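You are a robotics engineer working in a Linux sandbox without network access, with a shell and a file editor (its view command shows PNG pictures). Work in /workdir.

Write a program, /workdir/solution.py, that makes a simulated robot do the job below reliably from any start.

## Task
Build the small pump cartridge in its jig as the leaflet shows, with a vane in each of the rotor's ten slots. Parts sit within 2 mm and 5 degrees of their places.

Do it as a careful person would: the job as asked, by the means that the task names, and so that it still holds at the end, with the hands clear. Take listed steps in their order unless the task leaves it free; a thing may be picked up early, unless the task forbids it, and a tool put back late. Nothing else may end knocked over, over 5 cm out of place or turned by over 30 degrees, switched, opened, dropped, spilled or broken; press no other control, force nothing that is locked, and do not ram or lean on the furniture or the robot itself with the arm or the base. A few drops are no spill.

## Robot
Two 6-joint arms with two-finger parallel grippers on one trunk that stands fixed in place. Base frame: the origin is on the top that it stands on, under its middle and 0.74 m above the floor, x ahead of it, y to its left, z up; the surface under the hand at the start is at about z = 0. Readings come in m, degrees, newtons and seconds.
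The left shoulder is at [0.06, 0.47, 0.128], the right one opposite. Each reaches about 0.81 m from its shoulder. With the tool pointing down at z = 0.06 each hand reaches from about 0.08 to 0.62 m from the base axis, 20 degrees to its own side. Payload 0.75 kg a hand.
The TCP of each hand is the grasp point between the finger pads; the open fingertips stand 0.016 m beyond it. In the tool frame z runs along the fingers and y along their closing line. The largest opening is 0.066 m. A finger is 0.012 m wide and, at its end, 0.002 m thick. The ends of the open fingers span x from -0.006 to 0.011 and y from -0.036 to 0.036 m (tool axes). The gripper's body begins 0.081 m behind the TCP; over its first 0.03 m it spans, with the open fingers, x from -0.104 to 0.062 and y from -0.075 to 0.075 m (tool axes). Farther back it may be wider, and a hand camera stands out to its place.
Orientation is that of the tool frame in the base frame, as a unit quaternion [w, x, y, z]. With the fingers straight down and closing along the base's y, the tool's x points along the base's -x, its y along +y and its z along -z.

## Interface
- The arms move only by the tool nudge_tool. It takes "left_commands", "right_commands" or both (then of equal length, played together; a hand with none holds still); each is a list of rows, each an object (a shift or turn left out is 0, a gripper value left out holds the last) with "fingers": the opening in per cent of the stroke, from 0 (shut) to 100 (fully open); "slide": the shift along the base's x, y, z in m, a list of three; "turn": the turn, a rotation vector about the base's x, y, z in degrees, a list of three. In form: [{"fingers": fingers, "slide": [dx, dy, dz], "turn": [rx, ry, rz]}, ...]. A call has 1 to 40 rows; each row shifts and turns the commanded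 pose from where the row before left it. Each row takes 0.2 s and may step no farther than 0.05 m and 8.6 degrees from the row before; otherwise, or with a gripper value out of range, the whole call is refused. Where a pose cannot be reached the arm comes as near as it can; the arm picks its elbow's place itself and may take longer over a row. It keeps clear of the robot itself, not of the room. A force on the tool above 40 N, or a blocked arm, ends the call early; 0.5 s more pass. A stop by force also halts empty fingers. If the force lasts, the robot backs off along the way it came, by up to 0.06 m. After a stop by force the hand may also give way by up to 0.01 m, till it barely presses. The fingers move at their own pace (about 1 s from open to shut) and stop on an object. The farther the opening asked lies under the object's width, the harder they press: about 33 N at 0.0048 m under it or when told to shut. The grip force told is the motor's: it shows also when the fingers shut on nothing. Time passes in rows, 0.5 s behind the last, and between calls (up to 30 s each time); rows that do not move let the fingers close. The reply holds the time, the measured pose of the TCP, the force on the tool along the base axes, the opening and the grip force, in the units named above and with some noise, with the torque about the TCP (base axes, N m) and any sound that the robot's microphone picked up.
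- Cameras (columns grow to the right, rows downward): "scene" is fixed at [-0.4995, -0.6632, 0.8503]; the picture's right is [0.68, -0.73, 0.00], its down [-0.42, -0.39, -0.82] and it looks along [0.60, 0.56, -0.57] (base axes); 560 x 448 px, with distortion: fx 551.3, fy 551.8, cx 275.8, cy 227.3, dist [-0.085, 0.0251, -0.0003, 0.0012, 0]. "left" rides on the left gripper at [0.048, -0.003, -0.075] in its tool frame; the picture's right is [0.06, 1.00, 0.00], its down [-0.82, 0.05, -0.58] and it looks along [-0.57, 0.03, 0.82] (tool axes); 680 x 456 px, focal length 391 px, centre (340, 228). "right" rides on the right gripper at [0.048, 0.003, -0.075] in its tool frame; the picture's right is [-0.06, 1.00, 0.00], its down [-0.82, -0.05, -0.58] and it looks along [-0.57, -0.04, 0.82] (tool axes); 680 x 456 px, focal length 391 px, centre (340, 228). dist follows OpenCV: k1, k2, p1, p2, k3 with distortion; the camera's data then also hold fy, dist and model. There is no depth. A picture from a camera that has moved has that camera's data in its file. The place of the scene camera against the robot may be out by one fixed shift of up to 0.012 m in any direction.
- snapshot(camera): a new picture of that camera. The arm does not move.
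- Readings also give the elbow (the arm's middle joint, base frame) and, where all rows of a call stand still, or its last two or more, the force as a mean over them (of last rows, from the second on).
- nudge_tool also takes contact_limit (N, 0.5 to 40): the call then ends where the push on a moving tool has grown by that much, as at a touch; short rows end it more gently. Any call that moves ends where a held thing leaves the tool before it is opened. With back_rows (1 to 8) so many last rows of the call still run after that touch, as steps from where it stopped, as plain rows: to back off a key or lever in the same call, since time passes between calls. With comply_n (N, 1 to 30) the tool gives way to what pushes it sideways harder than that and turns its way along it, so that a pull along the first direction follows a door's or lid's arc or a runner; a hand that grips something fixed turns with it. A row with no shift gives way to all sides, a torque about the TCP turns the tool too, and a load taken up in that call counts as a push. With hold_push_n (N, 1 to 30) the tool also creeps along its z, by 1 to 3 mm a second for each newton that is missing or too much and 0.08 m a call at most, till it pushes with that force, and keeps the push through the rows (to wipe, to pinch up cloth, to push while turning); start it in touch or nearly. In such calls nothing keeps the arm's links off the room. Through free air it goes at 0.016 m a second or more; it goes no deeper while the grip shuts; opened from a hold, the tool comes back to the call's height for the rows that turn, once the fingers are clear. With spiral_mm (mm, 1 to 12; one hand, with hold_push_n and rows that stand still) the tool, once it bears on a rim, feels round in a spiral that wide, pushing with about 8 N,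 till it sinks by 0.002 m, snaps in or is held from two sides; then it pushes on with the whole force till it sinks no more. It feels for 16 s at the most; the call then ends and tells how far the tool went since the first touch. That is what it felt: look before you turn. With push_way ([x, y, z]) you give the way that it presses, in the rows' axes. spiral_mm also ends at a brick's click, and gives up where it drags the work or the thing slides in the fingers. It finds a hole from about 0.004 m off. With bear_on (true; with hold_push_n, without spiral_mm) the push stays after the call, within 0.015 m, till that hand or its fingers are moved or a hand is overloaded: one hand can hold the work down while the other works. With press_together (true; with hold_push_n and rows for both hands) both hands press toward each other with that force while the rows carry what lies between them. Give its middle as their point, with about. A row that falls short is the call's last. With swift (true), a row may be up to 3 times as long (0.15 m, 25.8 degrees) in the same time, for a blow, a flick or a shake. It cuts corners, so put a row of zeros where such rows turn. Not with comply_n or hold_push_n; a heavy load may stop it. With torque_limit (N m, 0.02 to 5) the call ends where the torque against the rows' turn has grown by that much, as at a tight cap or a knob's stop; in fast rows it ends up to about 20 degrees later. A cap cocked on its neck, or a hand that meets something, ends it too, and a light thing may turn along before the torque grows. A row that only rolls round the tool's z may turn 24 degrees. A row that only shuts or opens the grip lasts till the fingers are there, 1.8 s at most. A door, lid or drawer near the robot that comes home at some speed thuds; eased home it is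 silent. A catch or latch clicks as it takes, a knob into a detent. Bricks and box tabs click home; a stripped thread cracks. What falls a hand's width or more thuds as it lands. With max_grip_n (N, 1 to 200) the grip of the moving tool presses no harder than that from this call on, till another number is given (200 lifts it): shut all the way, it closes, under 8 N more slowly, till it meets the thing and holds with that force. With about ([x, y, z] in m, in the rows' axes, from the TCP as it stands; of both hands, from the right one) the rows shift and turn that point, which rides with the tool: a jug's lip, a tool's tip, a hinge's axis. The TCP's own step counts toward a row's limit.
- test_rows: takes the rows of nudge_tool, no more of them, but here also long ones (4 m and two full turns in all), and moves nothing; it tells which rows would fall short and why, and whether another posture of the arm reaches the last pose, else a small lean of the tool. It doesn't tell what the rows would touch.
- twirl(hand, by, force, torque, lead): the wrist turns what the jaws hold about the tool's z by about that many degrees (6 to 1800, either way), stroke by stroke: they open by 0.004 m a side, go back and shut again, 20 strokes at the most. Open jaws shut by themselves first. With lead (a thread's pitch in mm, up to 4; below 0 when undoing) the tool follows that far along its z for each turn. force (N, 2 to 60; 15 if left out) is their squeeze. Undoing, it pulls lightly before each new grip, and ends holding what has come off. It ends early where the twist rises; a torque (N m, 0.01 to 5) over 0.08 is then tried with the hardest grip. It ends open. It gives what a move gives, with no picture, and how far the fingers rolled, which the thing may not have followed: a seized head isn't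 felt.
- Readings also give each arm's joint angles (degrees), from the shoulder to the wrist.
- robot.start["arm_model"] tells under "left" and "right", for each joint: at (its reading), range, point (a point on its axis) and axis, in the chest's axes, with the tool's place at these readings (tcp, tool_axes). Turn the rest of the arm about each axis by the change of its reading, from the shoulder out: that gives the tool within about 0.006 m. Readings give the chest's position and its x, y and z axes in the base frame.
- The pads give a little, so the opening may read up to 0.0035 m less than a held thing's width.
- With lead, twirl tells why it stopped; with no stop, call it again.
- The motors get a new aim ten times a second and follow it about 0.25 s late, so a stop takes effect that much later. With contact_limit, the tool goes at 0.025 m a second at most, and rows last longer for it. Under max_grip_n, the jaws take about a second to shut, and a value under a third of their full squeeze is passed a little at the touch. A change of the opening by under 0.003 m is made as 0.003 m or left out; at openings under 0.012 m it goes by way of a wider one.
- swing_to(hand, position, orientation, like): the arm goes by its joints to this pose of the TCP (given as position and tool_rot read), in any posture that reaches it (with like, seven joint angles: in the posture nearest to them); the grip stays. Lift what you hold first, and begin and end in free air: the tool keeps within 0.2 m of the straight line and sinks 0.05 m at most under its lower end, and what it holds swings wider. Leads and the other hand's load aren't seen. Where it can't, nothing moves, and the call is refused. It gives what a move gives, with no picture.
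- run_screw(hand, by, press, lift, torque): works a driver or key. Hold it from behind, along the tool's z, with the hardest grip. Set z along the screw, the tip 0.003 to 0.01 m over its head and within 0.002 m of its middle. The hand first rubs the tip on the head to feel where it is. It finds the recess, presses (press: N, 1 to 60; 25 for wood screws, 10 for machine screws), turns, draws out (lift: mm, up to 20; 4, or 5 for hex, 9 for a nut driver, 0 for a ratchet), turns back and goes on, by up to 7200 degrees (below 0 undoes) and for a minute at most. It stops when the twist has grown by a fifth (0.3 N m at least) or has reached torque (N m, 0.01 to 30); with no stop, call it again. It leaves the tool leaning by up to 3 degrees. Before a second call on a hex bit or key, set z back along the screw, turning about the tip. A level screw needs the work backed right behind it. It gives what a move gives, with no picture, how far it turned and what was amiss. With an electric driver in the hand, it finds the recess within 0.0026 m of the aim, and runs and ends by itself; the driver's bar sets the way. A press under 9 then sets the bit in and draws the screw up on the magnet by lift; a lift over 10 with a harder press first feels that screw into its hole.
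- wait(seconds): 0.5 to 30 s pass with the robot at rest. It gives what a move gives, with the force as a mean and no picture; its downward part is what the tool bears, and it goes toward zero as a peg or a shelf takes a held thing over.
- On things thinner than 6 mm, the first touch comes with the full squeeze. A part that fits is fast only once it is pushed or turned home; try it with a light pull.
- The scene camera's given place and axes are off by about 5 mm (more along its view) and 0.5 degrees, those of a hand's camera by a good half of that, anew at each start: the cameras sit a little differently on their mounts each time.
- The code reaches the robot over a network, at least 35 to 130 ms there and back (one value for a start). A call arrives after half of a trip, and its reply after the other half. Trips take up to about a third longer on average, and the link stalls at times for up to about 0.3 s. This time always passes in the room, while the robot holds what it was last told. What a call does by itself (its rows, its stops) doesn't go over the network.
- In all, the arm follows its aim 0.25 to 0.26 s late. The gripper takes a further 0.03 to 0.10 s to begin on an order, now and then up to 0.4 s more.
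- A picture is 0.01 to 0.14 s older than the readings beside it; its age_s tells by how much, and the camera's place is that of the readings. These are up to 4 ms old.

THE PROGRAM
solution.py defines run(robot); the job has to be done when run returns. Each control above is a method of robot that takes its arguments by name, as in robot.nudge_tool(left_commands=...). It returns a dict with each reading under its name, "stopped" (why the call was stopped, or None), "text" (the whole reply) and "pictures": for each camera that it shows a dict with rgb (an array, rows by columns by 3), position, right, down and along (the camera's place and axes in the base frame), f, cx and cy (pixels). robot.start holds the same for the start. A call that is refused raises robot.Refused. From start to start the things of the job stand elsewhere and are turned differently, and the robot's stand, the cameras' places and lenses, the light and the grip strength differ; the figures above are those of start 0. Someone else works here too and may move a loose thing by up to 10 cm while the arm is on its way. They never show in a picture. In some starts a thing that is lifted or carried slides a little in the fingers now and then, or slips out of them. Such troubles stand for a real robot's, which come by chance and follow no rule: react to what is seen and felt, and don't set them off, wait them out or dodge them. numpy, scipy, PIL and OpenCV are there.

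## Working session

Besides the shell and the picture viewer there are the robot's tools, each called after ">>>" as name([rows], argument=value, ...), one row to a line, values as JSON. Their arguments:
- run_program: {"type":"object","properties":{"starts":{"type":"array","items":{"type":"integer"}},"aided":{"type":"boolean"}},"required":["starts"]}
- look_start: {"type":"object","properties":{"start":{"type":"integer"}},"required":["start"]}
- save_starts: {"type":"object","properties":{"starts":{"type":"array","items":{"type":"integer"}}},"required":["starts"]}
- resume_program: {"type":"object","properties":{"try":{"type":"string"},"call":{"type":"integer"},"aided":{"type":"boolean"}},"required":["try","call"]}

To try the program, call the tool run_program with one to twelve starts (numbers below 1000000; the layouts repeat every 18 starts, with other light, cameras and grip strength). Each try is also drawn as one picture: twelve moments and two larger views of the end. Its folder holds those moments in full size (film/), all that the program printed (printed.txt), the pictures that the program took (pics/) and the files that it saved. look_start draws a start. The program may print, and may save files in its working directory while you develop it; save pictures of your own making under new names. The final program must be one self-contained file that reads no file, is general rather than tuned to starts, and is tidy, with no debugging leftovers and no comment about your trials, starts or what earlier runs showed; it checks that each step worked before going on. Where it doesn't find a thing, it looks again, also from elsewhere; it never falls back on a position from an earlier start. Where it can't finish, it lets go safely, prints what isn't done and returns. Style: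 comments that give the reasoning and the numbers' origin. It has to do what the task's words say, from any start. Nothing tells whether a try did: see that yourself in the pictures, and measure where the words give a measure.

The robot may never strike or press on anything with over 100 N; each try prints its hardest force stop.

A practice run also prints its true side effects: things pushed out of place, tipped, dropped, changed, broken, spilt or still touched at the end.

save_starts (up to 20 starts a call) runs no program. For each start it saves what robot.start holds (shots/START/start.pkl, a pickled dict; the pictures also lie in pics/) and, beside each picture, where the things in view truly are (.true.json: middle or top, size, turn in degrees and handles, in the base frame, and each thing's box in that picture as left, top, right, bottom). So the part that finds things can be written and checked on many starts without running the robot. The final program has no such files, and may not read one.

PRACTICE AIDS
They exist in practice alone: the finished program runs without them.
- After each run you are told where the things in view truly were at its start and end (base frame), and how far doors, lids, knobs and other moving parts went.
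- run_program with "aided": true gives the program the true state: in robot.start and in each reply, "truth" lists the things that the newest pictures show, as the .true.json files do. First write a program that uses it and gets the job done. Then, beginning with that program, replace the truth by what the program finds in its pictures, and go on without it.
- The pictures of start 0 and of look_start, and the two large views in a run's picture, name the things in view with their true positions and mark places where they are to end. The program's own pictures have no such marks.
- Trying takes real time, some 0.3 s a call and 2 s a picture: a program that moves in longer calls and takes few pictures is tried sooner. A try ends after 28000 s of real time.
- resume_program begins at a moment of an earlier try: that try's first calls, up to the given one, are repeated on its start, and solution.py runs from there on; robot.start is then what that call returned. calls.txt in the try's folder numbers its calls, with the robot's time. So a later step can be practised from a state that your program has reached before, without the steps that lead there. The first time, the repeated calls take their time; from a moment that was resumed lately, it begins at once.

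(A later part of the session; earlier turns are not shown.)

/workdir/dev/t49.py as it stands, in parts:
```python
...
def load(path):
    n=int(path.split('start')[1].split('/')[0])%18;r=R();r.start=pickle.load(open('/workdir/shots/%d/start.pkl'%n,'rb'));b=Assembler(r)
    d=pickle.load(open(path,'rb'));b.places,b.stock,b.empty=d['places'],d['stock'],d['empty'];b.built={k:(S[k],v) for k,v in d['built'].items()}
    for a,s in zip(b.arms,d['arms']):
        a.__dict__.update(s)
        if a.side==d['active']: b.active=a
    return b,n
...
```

```bash
cd /workdir; for d in runs/061_start*; do echo "$(basename $d): $(tr '\n' '|' < $d/printed.txt | cut -c1-330)"; done; cat dev/t40.py; python3 dev/t40.py 061
```

```text
061_start226: The pump cartridge is built.|
061_start227: The pump cartridge is built.|
061_start228: The pump cartridge is built.|
061_start229: The rotor: it is no longer where it was.|The cover: it slipped out of the fingers.|The pump cartridge is built.|
061_start230: The rotor: the fingers shut to 0.0 mm instead of 62.0 mm.|The pump cartridge is built.|
061_start231: The pump cartridge is built.|
061_start232: The rotor: it is no longer where it was.|The pump cartridge is built.|
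061_start233: The pump cartridge is built.|
061_start234: The pump cartridge is built.|
061_start235: The pump cartridge is built.|
061_start236: The pump cartridge is built.|
061_start237: The pump cartridge is built.|
# for each try: the last picture of the open stack with vanes (from above, before the cover)
import sys,glob,json,re,cv2,numpy as np
run=sys.argv[1]
tiles=[]
def hit(c,z):
    p=np.array(c['position']);a=np.array(c['along'])-0.2*np.array(c['down']);return p+a*(z-p[2])/a[2]
for d in sorted(glob.glob(f'/workdir/runs/{run}_start*')):
    js=sorted(glob.glob(d+'/pics/*.json'),key=lambda j:int(j.split('/')[-1].split('_')[0]))
    info=[(j,json.load(open(j))) for j in js if 'scene' not in j]
    jig=hit(info[-1][1],0.032)
    ok=[]
    for k,(j,c) in enumerate(info):
        h=hit(c,0.066);dist=np.linalg.norm(h-c['position'])
        ok.append(np.linalg.norm((h-jig)[:2])<0.03 and 0.135<dist<0.195)
    # the last two such views in a row: the count of the slots
    ks=[k for k in range(1,len(ok)-5) if ok[k] and ok[k-1] and int(info[k][0].split('/')[-1].split('_')[0])-int(info[k-1][0].split('/')[-1].split('_')[0])<=4 and np.linalg.norm((hit(info[k+1][1],0.03)-jig)[:2])>0.0 and not ok[k+1]]
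    ks=[k for k in ks if np.linalg.norm(hit(info[k][1],0.066)-info[k][1]['position'])<0.175 or ok[k-2]]
    k=ks[-1-(d[-3:] in sys.argv[2:])]
    im=cv2.imread(info[k][0][:-4]+'png')
    crop=cv2.resize(im[20:290,205:475],(360,360),interpolation=cv2.INTER_CUBIC)
    cv2.putText(crop,d[-3:]+' '+info[k][0].split('/')[-1][:-5],(4,16),0,0.55,(0,0,255),2)
    tiles.append(crop)
while len(tiles)%4: tiles.append(0*tiles[0])
cv2.imwrite('/workdir/pics/m1.png',np.vstack([np.hstack(tiles[i:i+4]) for i in range(0,len(tiles),4)]))
```

View /workdir/pics/m1.png

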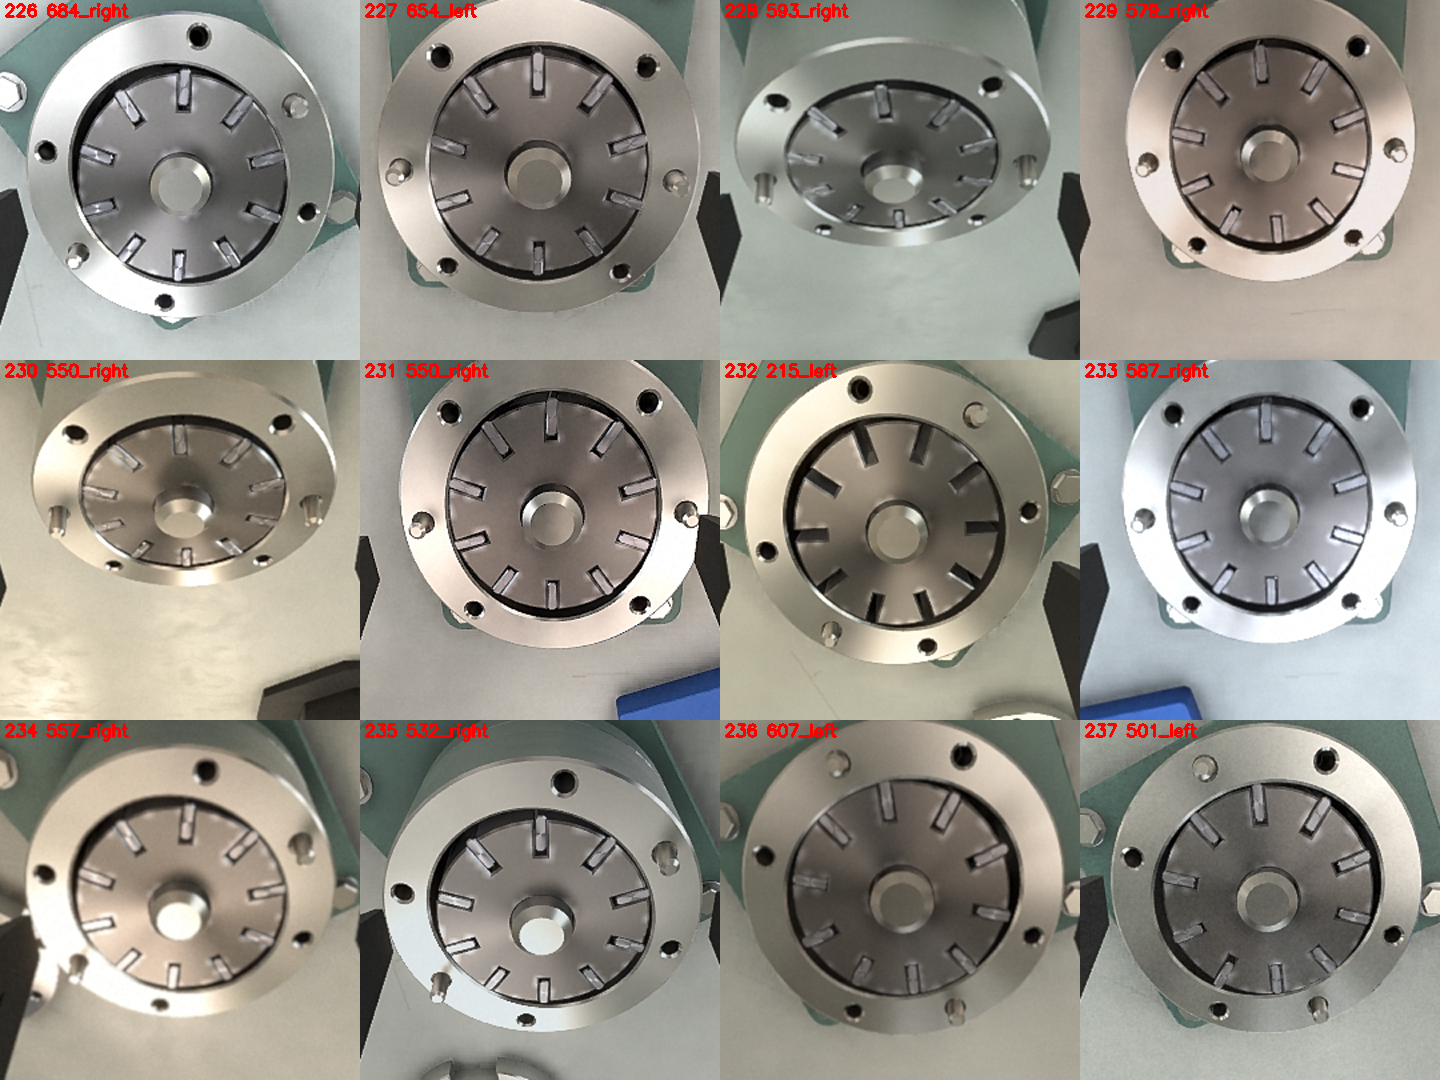

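```bash
cd /workdir && ls runs/061_start232/pics/*.png | sed 's/.*\///' | sort -n | tail -12 | tr '\n' ' '; python3 - <<'E'
import glob,cv2,numpy as np
fs=sorted(glob.glob('/workdir/runs/061_start232/pics/*.png'),key=lambda j:int(j.split('/')[-1].split('_')[0]))[-11:-5]
t=[]
for f in fs:
    im=cv2.resize(cv2.imread(f),None,fx=.75,fy=.75);cv2.putText(im,f.split('/')[-1],(4,16),0,.55,(0,0,255),2);t.append(im)
cv2.imwrite('/workdir/pics/m2.png',np.vstack([np.hstack(t[:3]),np.hstack(t[3:])]))
E
```

```text
618_right.png 624_right.png 627_right.png 632_right.png 638_left.png 641_left.png 650_left.png 654_left.png 659_left.png 668_left.png 674_left.png 678_left.png 
```

View /workdir/pics/m2.png

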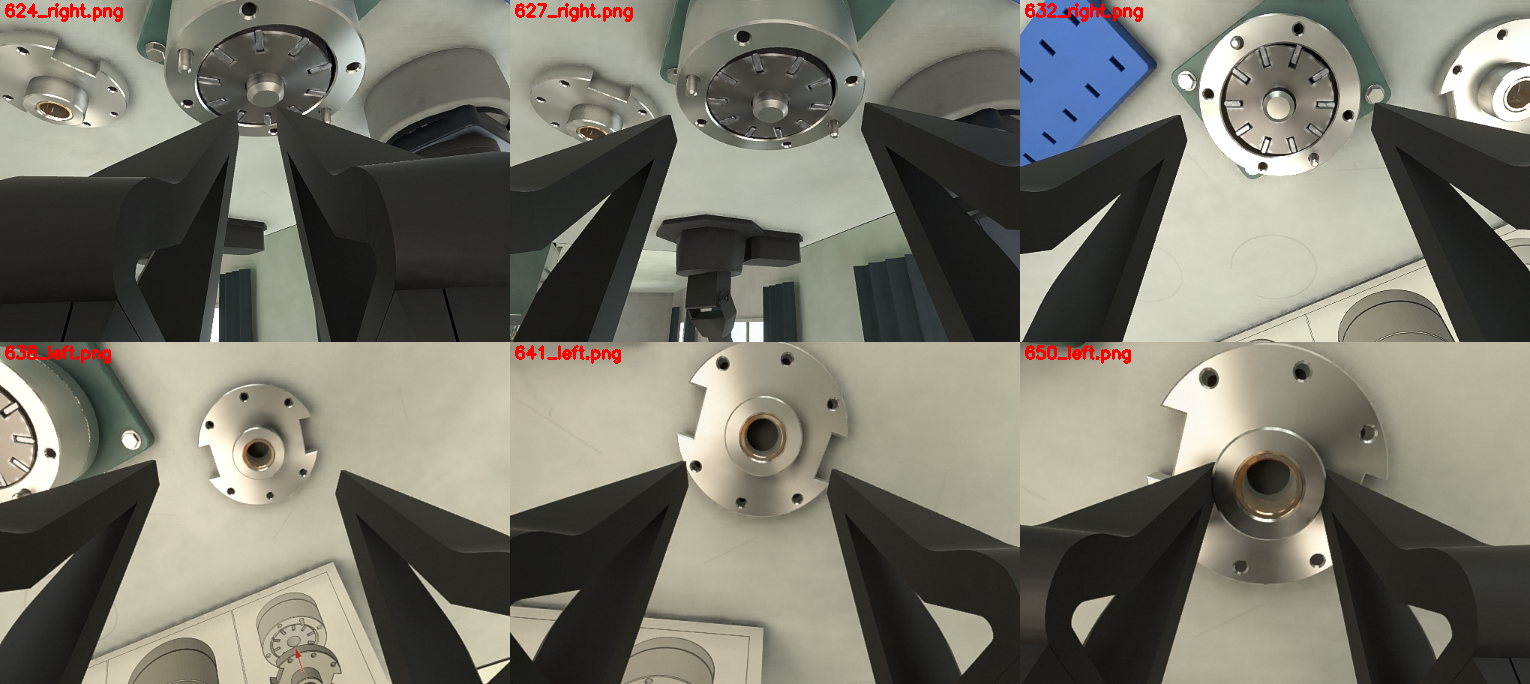

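>>> run_program(starts=[238,239,240,241,242,243,244,245,246,247,248,249])

```text
start 238: the program ran to its end; ended at 1010 s after 592 calls; force stops 0; side effects: none; picture: runs/062_start238/film.png
truly, at the start (base frame, m): slotted rotor middle [0.412, -0.072, 0.017], turned -142.0 degrees; small cam ring middle [0.237, 0.174, 0.017], turned 100.0 degrees; inlet cover middle [0.396, 0.193, 0.014], turned -159.0 degrees; small vane middle [0.153, -0.16, 0.021], turned 28.0 degrees; small vane middle [0.167, -0.186, 0.021], turned 28.0 degrees; small vane middle [0.181, -0.213, 0.021], turned 28.0 degrees; small vane middle [0.195, -0.239, 0.021], turned 28.0 degrees; small vane middle [0.209, -0.266, 0.021], turned 28.0 degrees; small vane middle [0.187, -0.142, 0.021], turned 28.0 degrees; small vane middle [0.201, -0.168, 0.021], turned 28.0 degrees; small vane middle [0.215, -0.195, 0.021], turned 28.0 degrees; small vane middle [0.229, -0.221, 0.021], turned 28.0 degrees; small vane middle [0.243, -0.248, 0.021], turned 28.0 degrees; lid middle [0.62, 0.56, 0.153], turned -80.0 degrees; penetrating oil can middle [0.62, 0.56, 0.081], turned -80.0 degrees; vane block middle [0.198, -0.204, 0.008], turned -62.0 degrees
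truly, at the end (base frame, m): small cam ring middle [0.27, 0.0, 0.049], turned -90.0 degrees; inlet cover middle [0.27, 0.0, 0.08], turned 90.0 degrees; vane block middle [0.202, -0.199, 0.008], turned -61.0 degrees; lid middle [0.62, 0.56, 0.153], turned -80.0 degrees; box of nitrile gloves middle [0.62, -0.53, 0.033], turned -98.0 degrees; penetrating oil can middle [0.62, 0.56, 0.081], turned -80.0 degrees; outlet plate middle [0.27, 0.0, 0.041], turned -90.0 degrees
The pump cartridge is built.

start 239: the program ran to its end; ended at 907 s after 565 calls; force stops 0; side effects: none; picture: runs/062_start239/film.png
truly, at the start (base frame, m): slotted rotor middle [0.04, 0.198, 0.017], turned -147.0 degrees; small cam ring middle [0.302, 0.461, 0.017], turned -63.0 degrees; inlet cover middle [0.293, 0.291, 0.014], turned 155.0 degrees; small vane middle [0.205, -0.033, 0.021], turned 23.0 degrees; small vane middle [0.216, -0.06, 0.021], turned 23.0 degrees; small vane middle [0.228, -0.088, 0.021], turned 23.0 degrees; small vane middle [0.24, -0.116, 0.021], turned 23.0 degrees; small vane middle [0.251, -0.143, 0.021], turned 23.0 degrees; small vane middle [0.24, -0.018, 0.021], turned 23.0 degrees; small vane middle [0.251, -0.045, 0.021], turned 23.0 degrees; small vane middle [0.263, -0.073, 0.021], turned 23.0 degrees; small vane middle [0.275, -0.101, 0.021], turned 23.0 degrees; small vane middle [0.286, -0.128, 0.021], turned 23.0 degrees; outlet plate middle [0.27, 0.15, 0.041], turned -90.0 degrees; vane block middle [0.245, -0.08, 0.008], turned -67.0 degrees; leaflet middle [0.535, 0.079, 0.133], turned -71.0 degrees
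truly, at the end (base frame, m): small cam ring middle [0.27, 0.15, 0.049], turned -91.0 degrees; inlet cover middle [0.27, 0.15, 0.08], turned 89.0 degrees; outlet plate middle [0.27, 0.15, 0.041], turned -91.0 degrees; vane block middle [0.244, -0.082, 0.008], turned -68.0 degrees; box of nitrile gloves middle [0.62, -0.38, 0.033], turned -98.0 degrees; leaflet middle [0.535, 0.079, 0.133], turned -71.0 degrees
The pump cartridge is built.

start 240: the program ran to its end; ended at 879 s after 562 calls; force stops 0; side effects: none; picture: runs/062_start240/film.png
truly, at the start (base frame, m): slotted rotor middle [0.291, 0.164, 0.017], turned -179.0 degrees; small cam ring middle [0.256, 0.321, 0.017], turned -69.0 degrees; inlet cover middle [0.421, 0.179, 0.014], turned 174.0 degrees; outlet plate middle [0.27, 0.05, 0.041], turned -90.0 degrees; leaflet middle [0.604, -0.055, 0.133], turned -91.0 degrees; vane block middle [0.148, -0.114, 0.008], turned -128.0 degrees; box of nitrile gloves middle [0.62, -0.48, 0.033], turned -98.0 degrees
truly, at the end (base frame, m): small cam ring middle [0.27, 0.05, 0.049], turned -90.0 degrees; inlet cover middle [0.27, 0.05, 0.08], turned 90.0 degrees; vane block middle [0.148, -0.114, 0.008], turned -129.0 degrees; outlet plate middle [0.27, 0.05, 0.041], turned -90.0 degrees; box of nitrile gloves middle [0.62, -0.48, 0.033], turned -98.0 degrees; lid middle [0.62, 0.61, 0.153], turned -80.0 degrees
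The pump cartridge is built.

start 241: the program ran to its end; ended at 1260 s after 781 calls; force stops 0; side effects: none; picture: runs/062_start241/film.png
truly, at the start (base frame, m): slotted rotor middle [0.146, 0.233, 0.017], turned 161.0 degrees; small cam ring middle [0.365, 0.338, 0.017], turned 65.0 degrees; inlet cover middle [0.388, 0.067, 0.014], turned 162.0 degrees; small vane middle [0.147, 0.102, 0.021], turned -25.0 degrees; small vane middle [0.135, 0.075, 0.021], turned -25.0 degrees; small vane middle [0.122, 0.047, 0.021], turned -25.0 degrees; small vane middle [0.11, 0.02, 0.021], turned -25.0 degrees; small vane middle [0.097, -0.007, 0.021], turned -25.0 degrees; small vane middle [0.182, 0.086, 0.021], turned -25.0 degrees; small vane middle [0.17, 0.059, 0.021], turned -25.0 degrees; small vane middle [0.157, 0.032, 0.021], turned -25.0 degrees; small vane middle [0.144, 0.004, 0.021], turned -25.0 degrees; small vane middle [0.132, -0.023, 0.021], turned -25.0 degrees; box of nitrile gloves middle [0.62, -0.38, 0.033], turned -98.0 degrees; outlet plate middle [0.27, 0.15, 0.041], turned -90.0 degrees; lid middle [0.62, 0.71, 0.153], turned -80.0 degrees
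truly, at the end (base frame, m): small cam ring middle [0.27, 0.15, 0.049], turned 91.0 degrees; inlet cover middle [0.27, 0.15, 0.08], turned -89.0 degrees; outlet plate middle [0.27, 0.15, 0.041], turned -89.0 degrees; leaflet middle [0.56, 0.144, 0.133], turned -90.0 degrees; box of nitrile gloves middle [0.62, -0.38, 0.033], turned -98.0 degrees; vane block middle [0.143, 0.045, 0.008], turned -115.0 degrees
The ring: it slipped out of the fingers.
The ring: it slipped out of the fingers.
The pump cartridge is built.

start 242: the program ran to its end; ended at 947 s after 577 calls; force stops 0; side effects: none; picture: runs/062_start242/film.png
truly, at the start (base frame, m): slotted rotor middle [0.301, 0.16, 0.017], turned -8.0 degrees; small cam ring middle [0.135, 0.329, 0.017], turned -84.0 degrees; inlet cover middle [0.41, 0.244, 0.014], turned -157.0 degrees; small vane middle [0.175, -0.076, 0.021], turned -32.0 degrees; small vane middle [0.159, -0.102, 0.021], turned -32.0 degrees; small vane middle [0.144, -0.127, 0.021], turned -32.0 degrees; small vane middle [0.128, -0.153, 0.021], turned -32.0 degrees; small vane middle [0.112, -0.178, 0.021], turned -32.0 degrees; small vane middle [0.207, -0.096, 0.021], turned -32.0 degrees; small vane middle [0.192, -0.121, 0.021], turned -32.0 degrees; small vane middle [0.176, -0.147, 0.021], turned -32.0 degrees; small vane middle [0.16, -0.173, 0.021], turned -32.0 degrees; small vane middle [0.145, -0.198, 0.021], turned -32.0 degrees; outlet plate middle [0.27, 0.05, 0.041], turned -90.0 degrees; leaflet middle [0.534, -0.099, 0.133], turned -103.0 degrees; box of nitrile gloves middle [0.62, -0.48, 0.033], turned -98.0 degrees
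truly, at the end (base frame, m): small cam ring middle [0.27, 0.05, 0.049], turned 91.0 degrees; inlet cover middle [0.27, 0.05, 0.08], turned -89.0 degrees; vane block middle [0.16, -0.138, 0.008], turned -121.0 degrees; outlet plate middle [0.27, 0.05, 0.041], turned -89.0 degrees; box of nitrile gloves middle [0.62, -0.48, 0.033], turned -98.0 degrees; leaflet middle [0.534, -0.099, 0.133], turned -103.0 degrees; lid middle [0.62, 0.61, 0.153], turned -80.0 degrees
The ring: the fingers do not get down beside it.
The pump cartridge is built.

start 243: the program ran to its end; ended at 1185 s after 681 calls; force stops 0; side effects: none; picture: runs/062_start243/film.png
truly, at the start (base frame, m): slotted rotor middle [0.401, 0.178, 0.017], turned 77.0 degrees; small cam ring middle [0.341, 0.398, 0.017], turned -104.0 degrees; inlet cover middle [0.102, 0.22, 0.014], turned -139.0 degrees; small vane middle [0.285, -0.112, 0.021], turned 21.0 degrees; small vane middle [0.296, -0.14, 0.021], turned 21.0 degrees; outlet plate middle [0.27, 0.15, 0.041], turned -90.0 degrees; vane block middle [0.257, -0.091, 0.008], turned -69.0 degrees; leaflet middle [0.599, 0.046, 0.133], turned -88.0 degrees; box of nitrile gloves middle [0.62, -0.38, 0.033], turned -98.0 degrees
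truly, at the end (base frame, m): small cam ring middle [0.27, 0.149, 0.049], turned -90.0 degrees; inlet cover middle [0.27, 0.15, 0.08], turned -90.0 degrees; outlet plate middle [0.27, 0.15, 0.041], turned -90.0 degrees; vane block middle [0.256, -0.078, 0.008], turned -69.0 degrees; box of nitrile gloves middle [0.62, -0.38, 0.033], turned -98.0 degrees
The pump cartridge is built.

start 244: the program ran to its end; ended at 1088 s after 631 calls; force stops 0; side effects: none; picture: runs/062_start244/film.png
truly, at the start (base frame, m): slotted rotor middle [0.317, -0.075, 0.017], turned -81.0 degrees; small cam ring middle [0.065, 0.143, 0.017], turned -80.0 degrees; inlet cover middle [0.348, 0.115, 0.014], turned 25.0 degrees; small vane middle [0.11, -0.166, 0.021], turned -20.0 degrees; small vane middle [0.1, -0.194, 0.021], turned -20.0 degrees; small vane middle [0.08, -0.251, 0.021], turned -20.0 degrees; small vane middle [0.07, -0.279, 0.021], turned -20.0 degrees; small vane middle [0.126, -0.235, 0.021], turned -20.0 degrees; small vane middle [0.116, -0.263, 0.021], turned -20.0 degrees; lid middle [0.57, 0.51, 0.153], turned -80.0 degrees; penetrating oil can middle [0.57, 0.51, 0.081], turned -80.0 degrees; leaflet middle [0.515, -0.229, 0.133], turned -85.0 degrees; box of nitrile gloves middle [0.57, -0.58, 0.033], turned -98.0 degrees; vane block middle [0.108, -0.229, 0.008], turned -110.0 degrees
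truly, at the end (base frame, m): small cam ring middle [0.22, -0.05, 0.049], turned 89.0 degrees; inlet cover middle [0.22, -0.05, 0.08], turned -91.0 degrees; vane block middle [0.108, -0.23, 0.008], turned -109.0 degrees; leaflet middle [0.515, -0.229, 0.133], turned -85.0 degrees; outlet plate middle [0.22, -0.05, 0.041], turned -91.0 degrees; box of nitrile gloves middle [0.57, -0.58, 0.033], turned -98.0 degrees
The pump cartridge is built.

start 245: the program ran to its end; ended at 1206 s after 712 calls; force stops 0; side effects: none; picture: runs/062_start245/film.png
truly, at the start (base frame, m): slotted rotor middle [0.195, 0.345, 0.017], turned -82.0 degrees; small cam ring middle [0.302, 0.509, 0.017], turned 72.0 degrees; inlet cover middle [0.417, 0.143, 0.014], turned 173.0 degrees; small vane middle [0.219, 0.046, 0.021], turned -3.0 degrees; small vane middle [0.218, 0.016, 0.021], turned -3.0 degrees; small vane middle [0.216, -0.014, 0.021], turned -3.0 degrees; small vane middle [0.214, -0.044, 0.021], turned -3.0 degrees; small vane middle [0.213, -0.074, 0.021], turned -3.0 degrees; small vane middle [0.257, 0.044, 0.021], turned -3.0 degrees; small vane middle [0.256, 0.014, 0.021], turned -3.0 degrees; small vane middle [0.254, -0.016, 0.021], turned -3.0 degrees; small vane middle [0.252, -0.046, 0.021], turned -3.0 degrees; small vane middle [0.251, -0.076, 0.021], turned -3.0 degrees; vane block middle [0.235, -0.015, 0.008], turned -93.0 degrees; outlet plate middle [0.27, 0.15, 0.041], turned -90.0 degrees; leaflet middle [0.586, 0.065, 0.133], turned -89.0 degrees
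truly, at the end (base frame, m): small cam ring middle [0.27, 0.15, 0.049], turned -92.0 degrees; inlet cover middle [0.27, 0.15, 0.08], turned -91.0 degrees; outlet plate middle [0.27, 0.15, 0.041], turned -92.0 degrees; box of nitrile gloves middle [0.62, -0.38, 0.033], turned -98.0 degrees; vane block middle [0.232, -0.009, 0.008], turned -92.0 degrees
The ring: it is no longer where it was.
The pump cartridge is built.

start 246: the program ran to its end; ended at 944 s after 567 calls; force stops 0; side effects: none; picture: runs/062_start246/film.png
truly, at the start (base frame, m): slotted rotor middle [0.263, 0.272, 0.017], turned 156.0 degrees; small cam ring middle [0.093, 0.148, 0.017], turned 167.0 degrees; inlet cover middle [0.387, 0.082, 0.014], turned -99.0 degrees; small vane middle [0.257, -0.024, 0.021], turned -31.0 degrees; small vane middle [0.241, -0.05, 0.021], turned -31.0 degrees; small vane middle [0.226, -0.076, 0.021], turned -31.0 degrees; small vane middle [0.21, -0.101, 0.021], turned -31.0 degrees; small vane middle [0.194, -0.127, 0.021], turned -31.0 degrees; small vane middle [0.289, -0.044, 0.021], turned -31.0 degrees; small vane middle [0.274, -0.07, 0.021], turned -31.0 degrees; small vane middle [0.258, -0.095, 0.021], turned -31.0 degrees; small vane middle [0.242, -0.121, 0.021], turned -31.0 degrees; small vane middle [0.227, -0.147, 0.021], turned -31.0 degrees; outlet plate middle [0.27, 0.15, 0.041], turned -90.0 degrees; vane block middle [0.242, -0.086, 0.008], turned -121.0 degrees; leaflet middle [0.584, 0.142, 0.133], turned -84.0 degrees
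truly, at the end (base frame, m): small cam ring middle [0.27, 0.15, 0.049], turned 90.0 degrees; inlet cover middle [0.27, 0.15, 0.08], turned -90.0 degrees; outlet plate middle [0.27, 0.15, 0.041], turned -90.0 degrees; vane block middle [0.241, -0.087, 0.008], turned -122.0 degrees; box of nitrile gloves middle [0.62, -0.38, 0.033], turned -98.0 degrees; leaflet middle [0.584, 0.142, 0.133], turned -84.0 degrees
The pump cartridge is built.

start 247: the program ran to its end; ended at 1007 s after 602 calls; force stops 0; side effects: none; picture: runs/062_start247/film.png
truly, at the start (base frame, m): slotted rotor middle [0.091, 0.081, 0.017], turned -116.0 degrees; small cam ring middle [0.251, 0.24, 0.017], turned 156.0 degrees; inlet cover middle [0.457, 0.316, 0.014], turned -124.0 degrees; small vane middle [0.242, -0.114, 0.021], turned -1.0 degrees; small vane middle [0.242, -0.144, 0.021], turned -1.0 degrees; small vane middle [0.241, -0.174, 0.021], turned -1.0 degrees; small vane middle [0.241, -0.204, 0.021], turned -1.0 degrees; small vane middle [0.24, -0.234, 0.021], turned -1.0 degrees; small vane middle [0.28, -0.115, 0.021], turned -1.0 degrees; small vane middle [0.28, -0.145, 0.021], turned -1.0 degrees; small vane middle [0.279, -0.175, 0.021], turned -1.0 degrees; small vane middle [0.279, -0.205, 0.021], turned -1.0 degrees; small vane middle [0.278, -0.235, 0.021], turned -1.0 degrees; lid middle [0.62, 0.61, 0.153], turned -80.0 degrees; penetrating oil can middle [0.62, 0.61, 0.081], turned -80.0 degrees; box of nitrile gloves middle [0.62, -0.48, 0.033], turned -98.0 degrees
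truly, at the end (base frame, m): small cam ring middle [0.27, 0.05, 0.049], turned 90.0 degrees; inlet cover middle [0.27, 0.05, 0.08], turned 90.0 degrees; vane block middle [0.262, -0.177, 0.008], turned -92.0 degrees; leaflet middle [0.496, -0.128, 0.133], turned -97.0 degrees; outlet plate middle [0.27, 0.05, 0.041], turned -90.0 degrees; lid middle [0.62, 0.61, 0.153], turned -80.0 degrees; box of nitrile gloves middle [0.62, -0.48, 0.033], turned -98.0 degrees
The ring: the fingers shut to 0.0 mm instead of 12.9 mm.
The pump cartridge is built.

start 248: the program ran to its end; ended at 906 s after 548 calls; force stops 0; side effects: none; picture: runs/062_start248/film.png
truly, at the start (base frame, m): slotted rotor middle [0.348, 0.165, 0.017], turned -52.0 degrees; small cam ring middle [0.33, 0.306, 0.017], turned -48.0 degrees; inlet cover middle [0.05, 0.153, 0.014], turned 161.0 degrees; small vane middle [0.229, -0.053, 0.021], turned -15.0 degrees; small vane middle [0.221, -0.082, 0.021], turned -15.0 degrees; small vane middle [0.213, -0.111, 0.021], turned -15.0 degrees; small vane middle [0.205, -0.14, 0.021], turned -15.0 degrees; small vane middle [0.197, -0.169, 0.021], turned -15.0 degrees; small vane middle [0.265, -0.063, 0.021], turned -15.0 degrees; small vane middle [0.258, -0.091, 0.021], turned -15.0 degrees; small vane middle [0.25, -0.12, 0.021], turned -15.0 degrees; small vane middle [0.242, -0.149, 0.021], turned -15.0 degrees; small vane middle [0.234, -0.178, 0.021], turned -15.0 degrees; outlet plate middle [0.22, 0.1, 0.041], turned -90.0 degrees; leaflet middle [0.554, 0.048, 0.133], turned -91.0 degrees; vane block middle [0.231, -0.116, 0.008], turned -105.0 degrees
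truly, at the end (base frame, m): small cam ring middle [0.22, 0.1, 0.049], turned -88.0 degrees; inlet cover middle [0.22, 0.1, 0.08], turned -88.0 degrees; vane block middle [0.23, -0.118, 0.008], turned -106.0 degrees; outlet plate middle [0.22, 0.1, 0.041], turned -88.0 degrees; box of nitrile gloves middle [0.57, -0.43, 0.033], turned -98.0 degrees; lid middle [0.57, 0.66, 0.153], turned -80.0 degrees
The pump cartridge is built.

start 249: the program ran to its end; ended at 1029 s after 617 calls; force stops 0; side effects: none; picture: runs/062_start249/film.png
truly, at the start (base frame, m): slotted rotor middle [0.128, 0.049, 0.017], turned 19.0 degrees; small cam ring middle [0.226, 0.189, 0.017], turned 147.0 degrees; inlet cover middle [0.414, 0.302, 0.014], turned -167.0 degrees; small vane middle [0.315, -0.076, 0.021], turned 19.0 degrees; small vane middle [0.325, -0.104, 0.021], turned 19.0 degrees; small vane middle [0.335, -0.133, 0.021], turned 19.0 degrees; small vane middle [0.345, -0.161, 0.021], turned 19.0 degrees; small vane middle [0.355, -0.189, 0.021], turned 19.0 degrees; small vane middle [0.351, -0.063, 0.021], turned 19.0 degrees; small vane middle [0.361, -0.092, 0.021], turned 19.0 degrees; small vane middle [0.371, -0.12, 0.021], turned 19.0 degrees; small vane middle [0.381, -0.148, 0.021], turned 19.0 degrees; small vane middle [0.391, -0.177, 0.021], turned 19.0 degrees; outlet plate middle [0.27, 0.05, 0.041], turned -90.0 degrees; vane block middle [0.353, -0.126, 0.008], turned -71.0 degrees; leaflet middle [0.548, -0.064, 0.133], turned -91.0 degrees
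truly, at the end (base frame, m): small cam ring middle [0.27, 0.05, 0.049], turned 90.0 degrees; inlet cover middle [0.27, 0.05, 0.08], turned 90.0 degrees; vane block middle [0.354, -0.128, 0.008], turned -70.0 degrees; outlet plate middle [0.27, 0.05, 0.041], turned -90.0 degrees; box of nitrile gloves middle [0.62, -0.48, 0.033], turned -98.0 degrees; lid middle [0.62, 0.61, 0.153], turned -80.0 degrees
The pump cartridge is built.
```

```bash
cd /workdir; cmp solution.py old/solution_061.py && echo same file; python3 dev/t40.py 062
```

```text
same fileTraceback (most recent call last):
  File "/workdir/dev/t40.py", line 18, in <module>
    k=ks[-1-(d[-3:] in sys.argv[2:])]
      ~~^^^^^^^^^^^^^^^^^^^^^^^^^^^^^
IndexError: list index out of range
```

View /workdir/pics/m1.png

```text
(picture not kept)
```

```bash
cd /workdir && python3 - <<'E'
import glob,json,cv2,numpy as np
J={238:(.27,0),239:(.27,.15),240:(.27,.05),241:(.27,.15),242:(.27,.05),243:(.27,.15),244:(.22,-.05),245:(.27,.15),246:(.27,.15),247:(.27,.05),248:(.22,.1),249:(.27,.05)}
tiles=[]
for s,xy in J.items():
    js=sorted([j for j in glob.glob(f'runs/062_start{s}/pics/*.json') if 'scene' not in j],key=lambda j:int(j.split('/')[-1].split('_')[0]))
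    for j in js[-9::-1]:
        c=json.load(open(j));d=np.array([*xy,.066])-c['position'];z=d@c['along']
        u,v=340+391*(d@c['right'])/z,228+391*(d@c['down'])/z
        if .12<z<.2 and abs(u-340)<70 and 90<v<215: break
    im=cv2.imread(j[:-4]+'png');crop=cv2.resize(im[20:290,205:475],(360,360),interpolation=cv2.INTER_CUBIC)
    cv2.putText(crop,f"{s} {j.split('/')[-1][:-5]} of {js[-1].split('/')[-1].split('_')[0]}",(4,16),0,.55,(0,0,255),2);tiles.append(crop)
cv2.imwrite('pics/m3.png',np.vstack([np.hstack(tiles[i:i+4]) for i in range(0,12,4)]))
E
```

```text
(no output)
```

View /workdir/pics/m3.png

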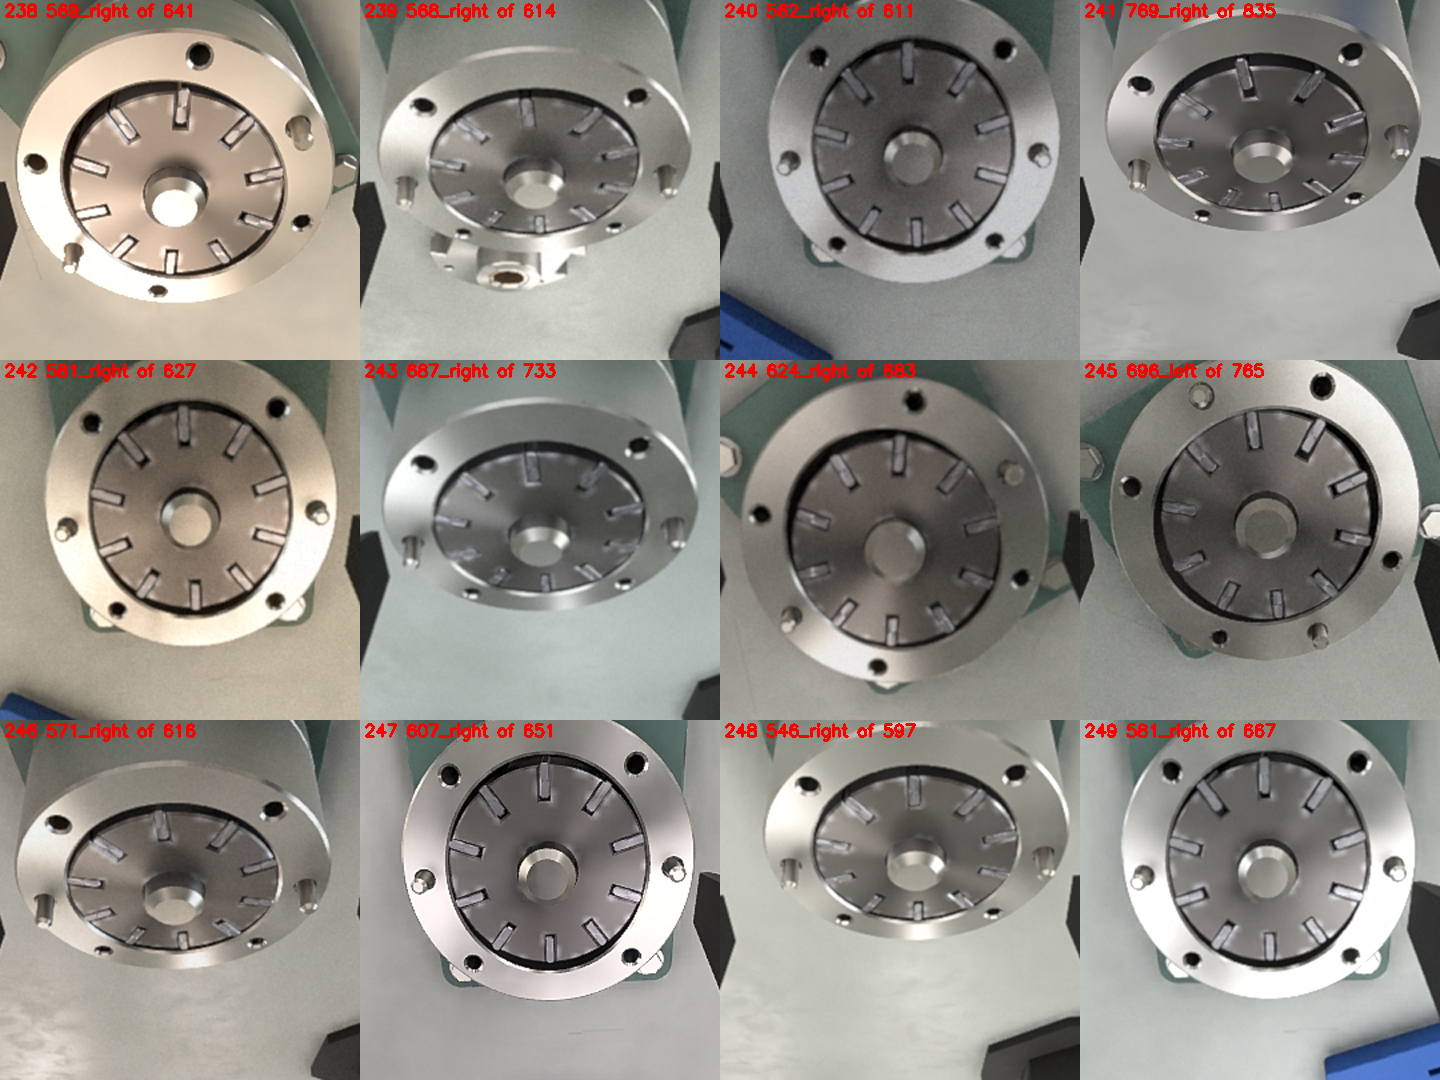

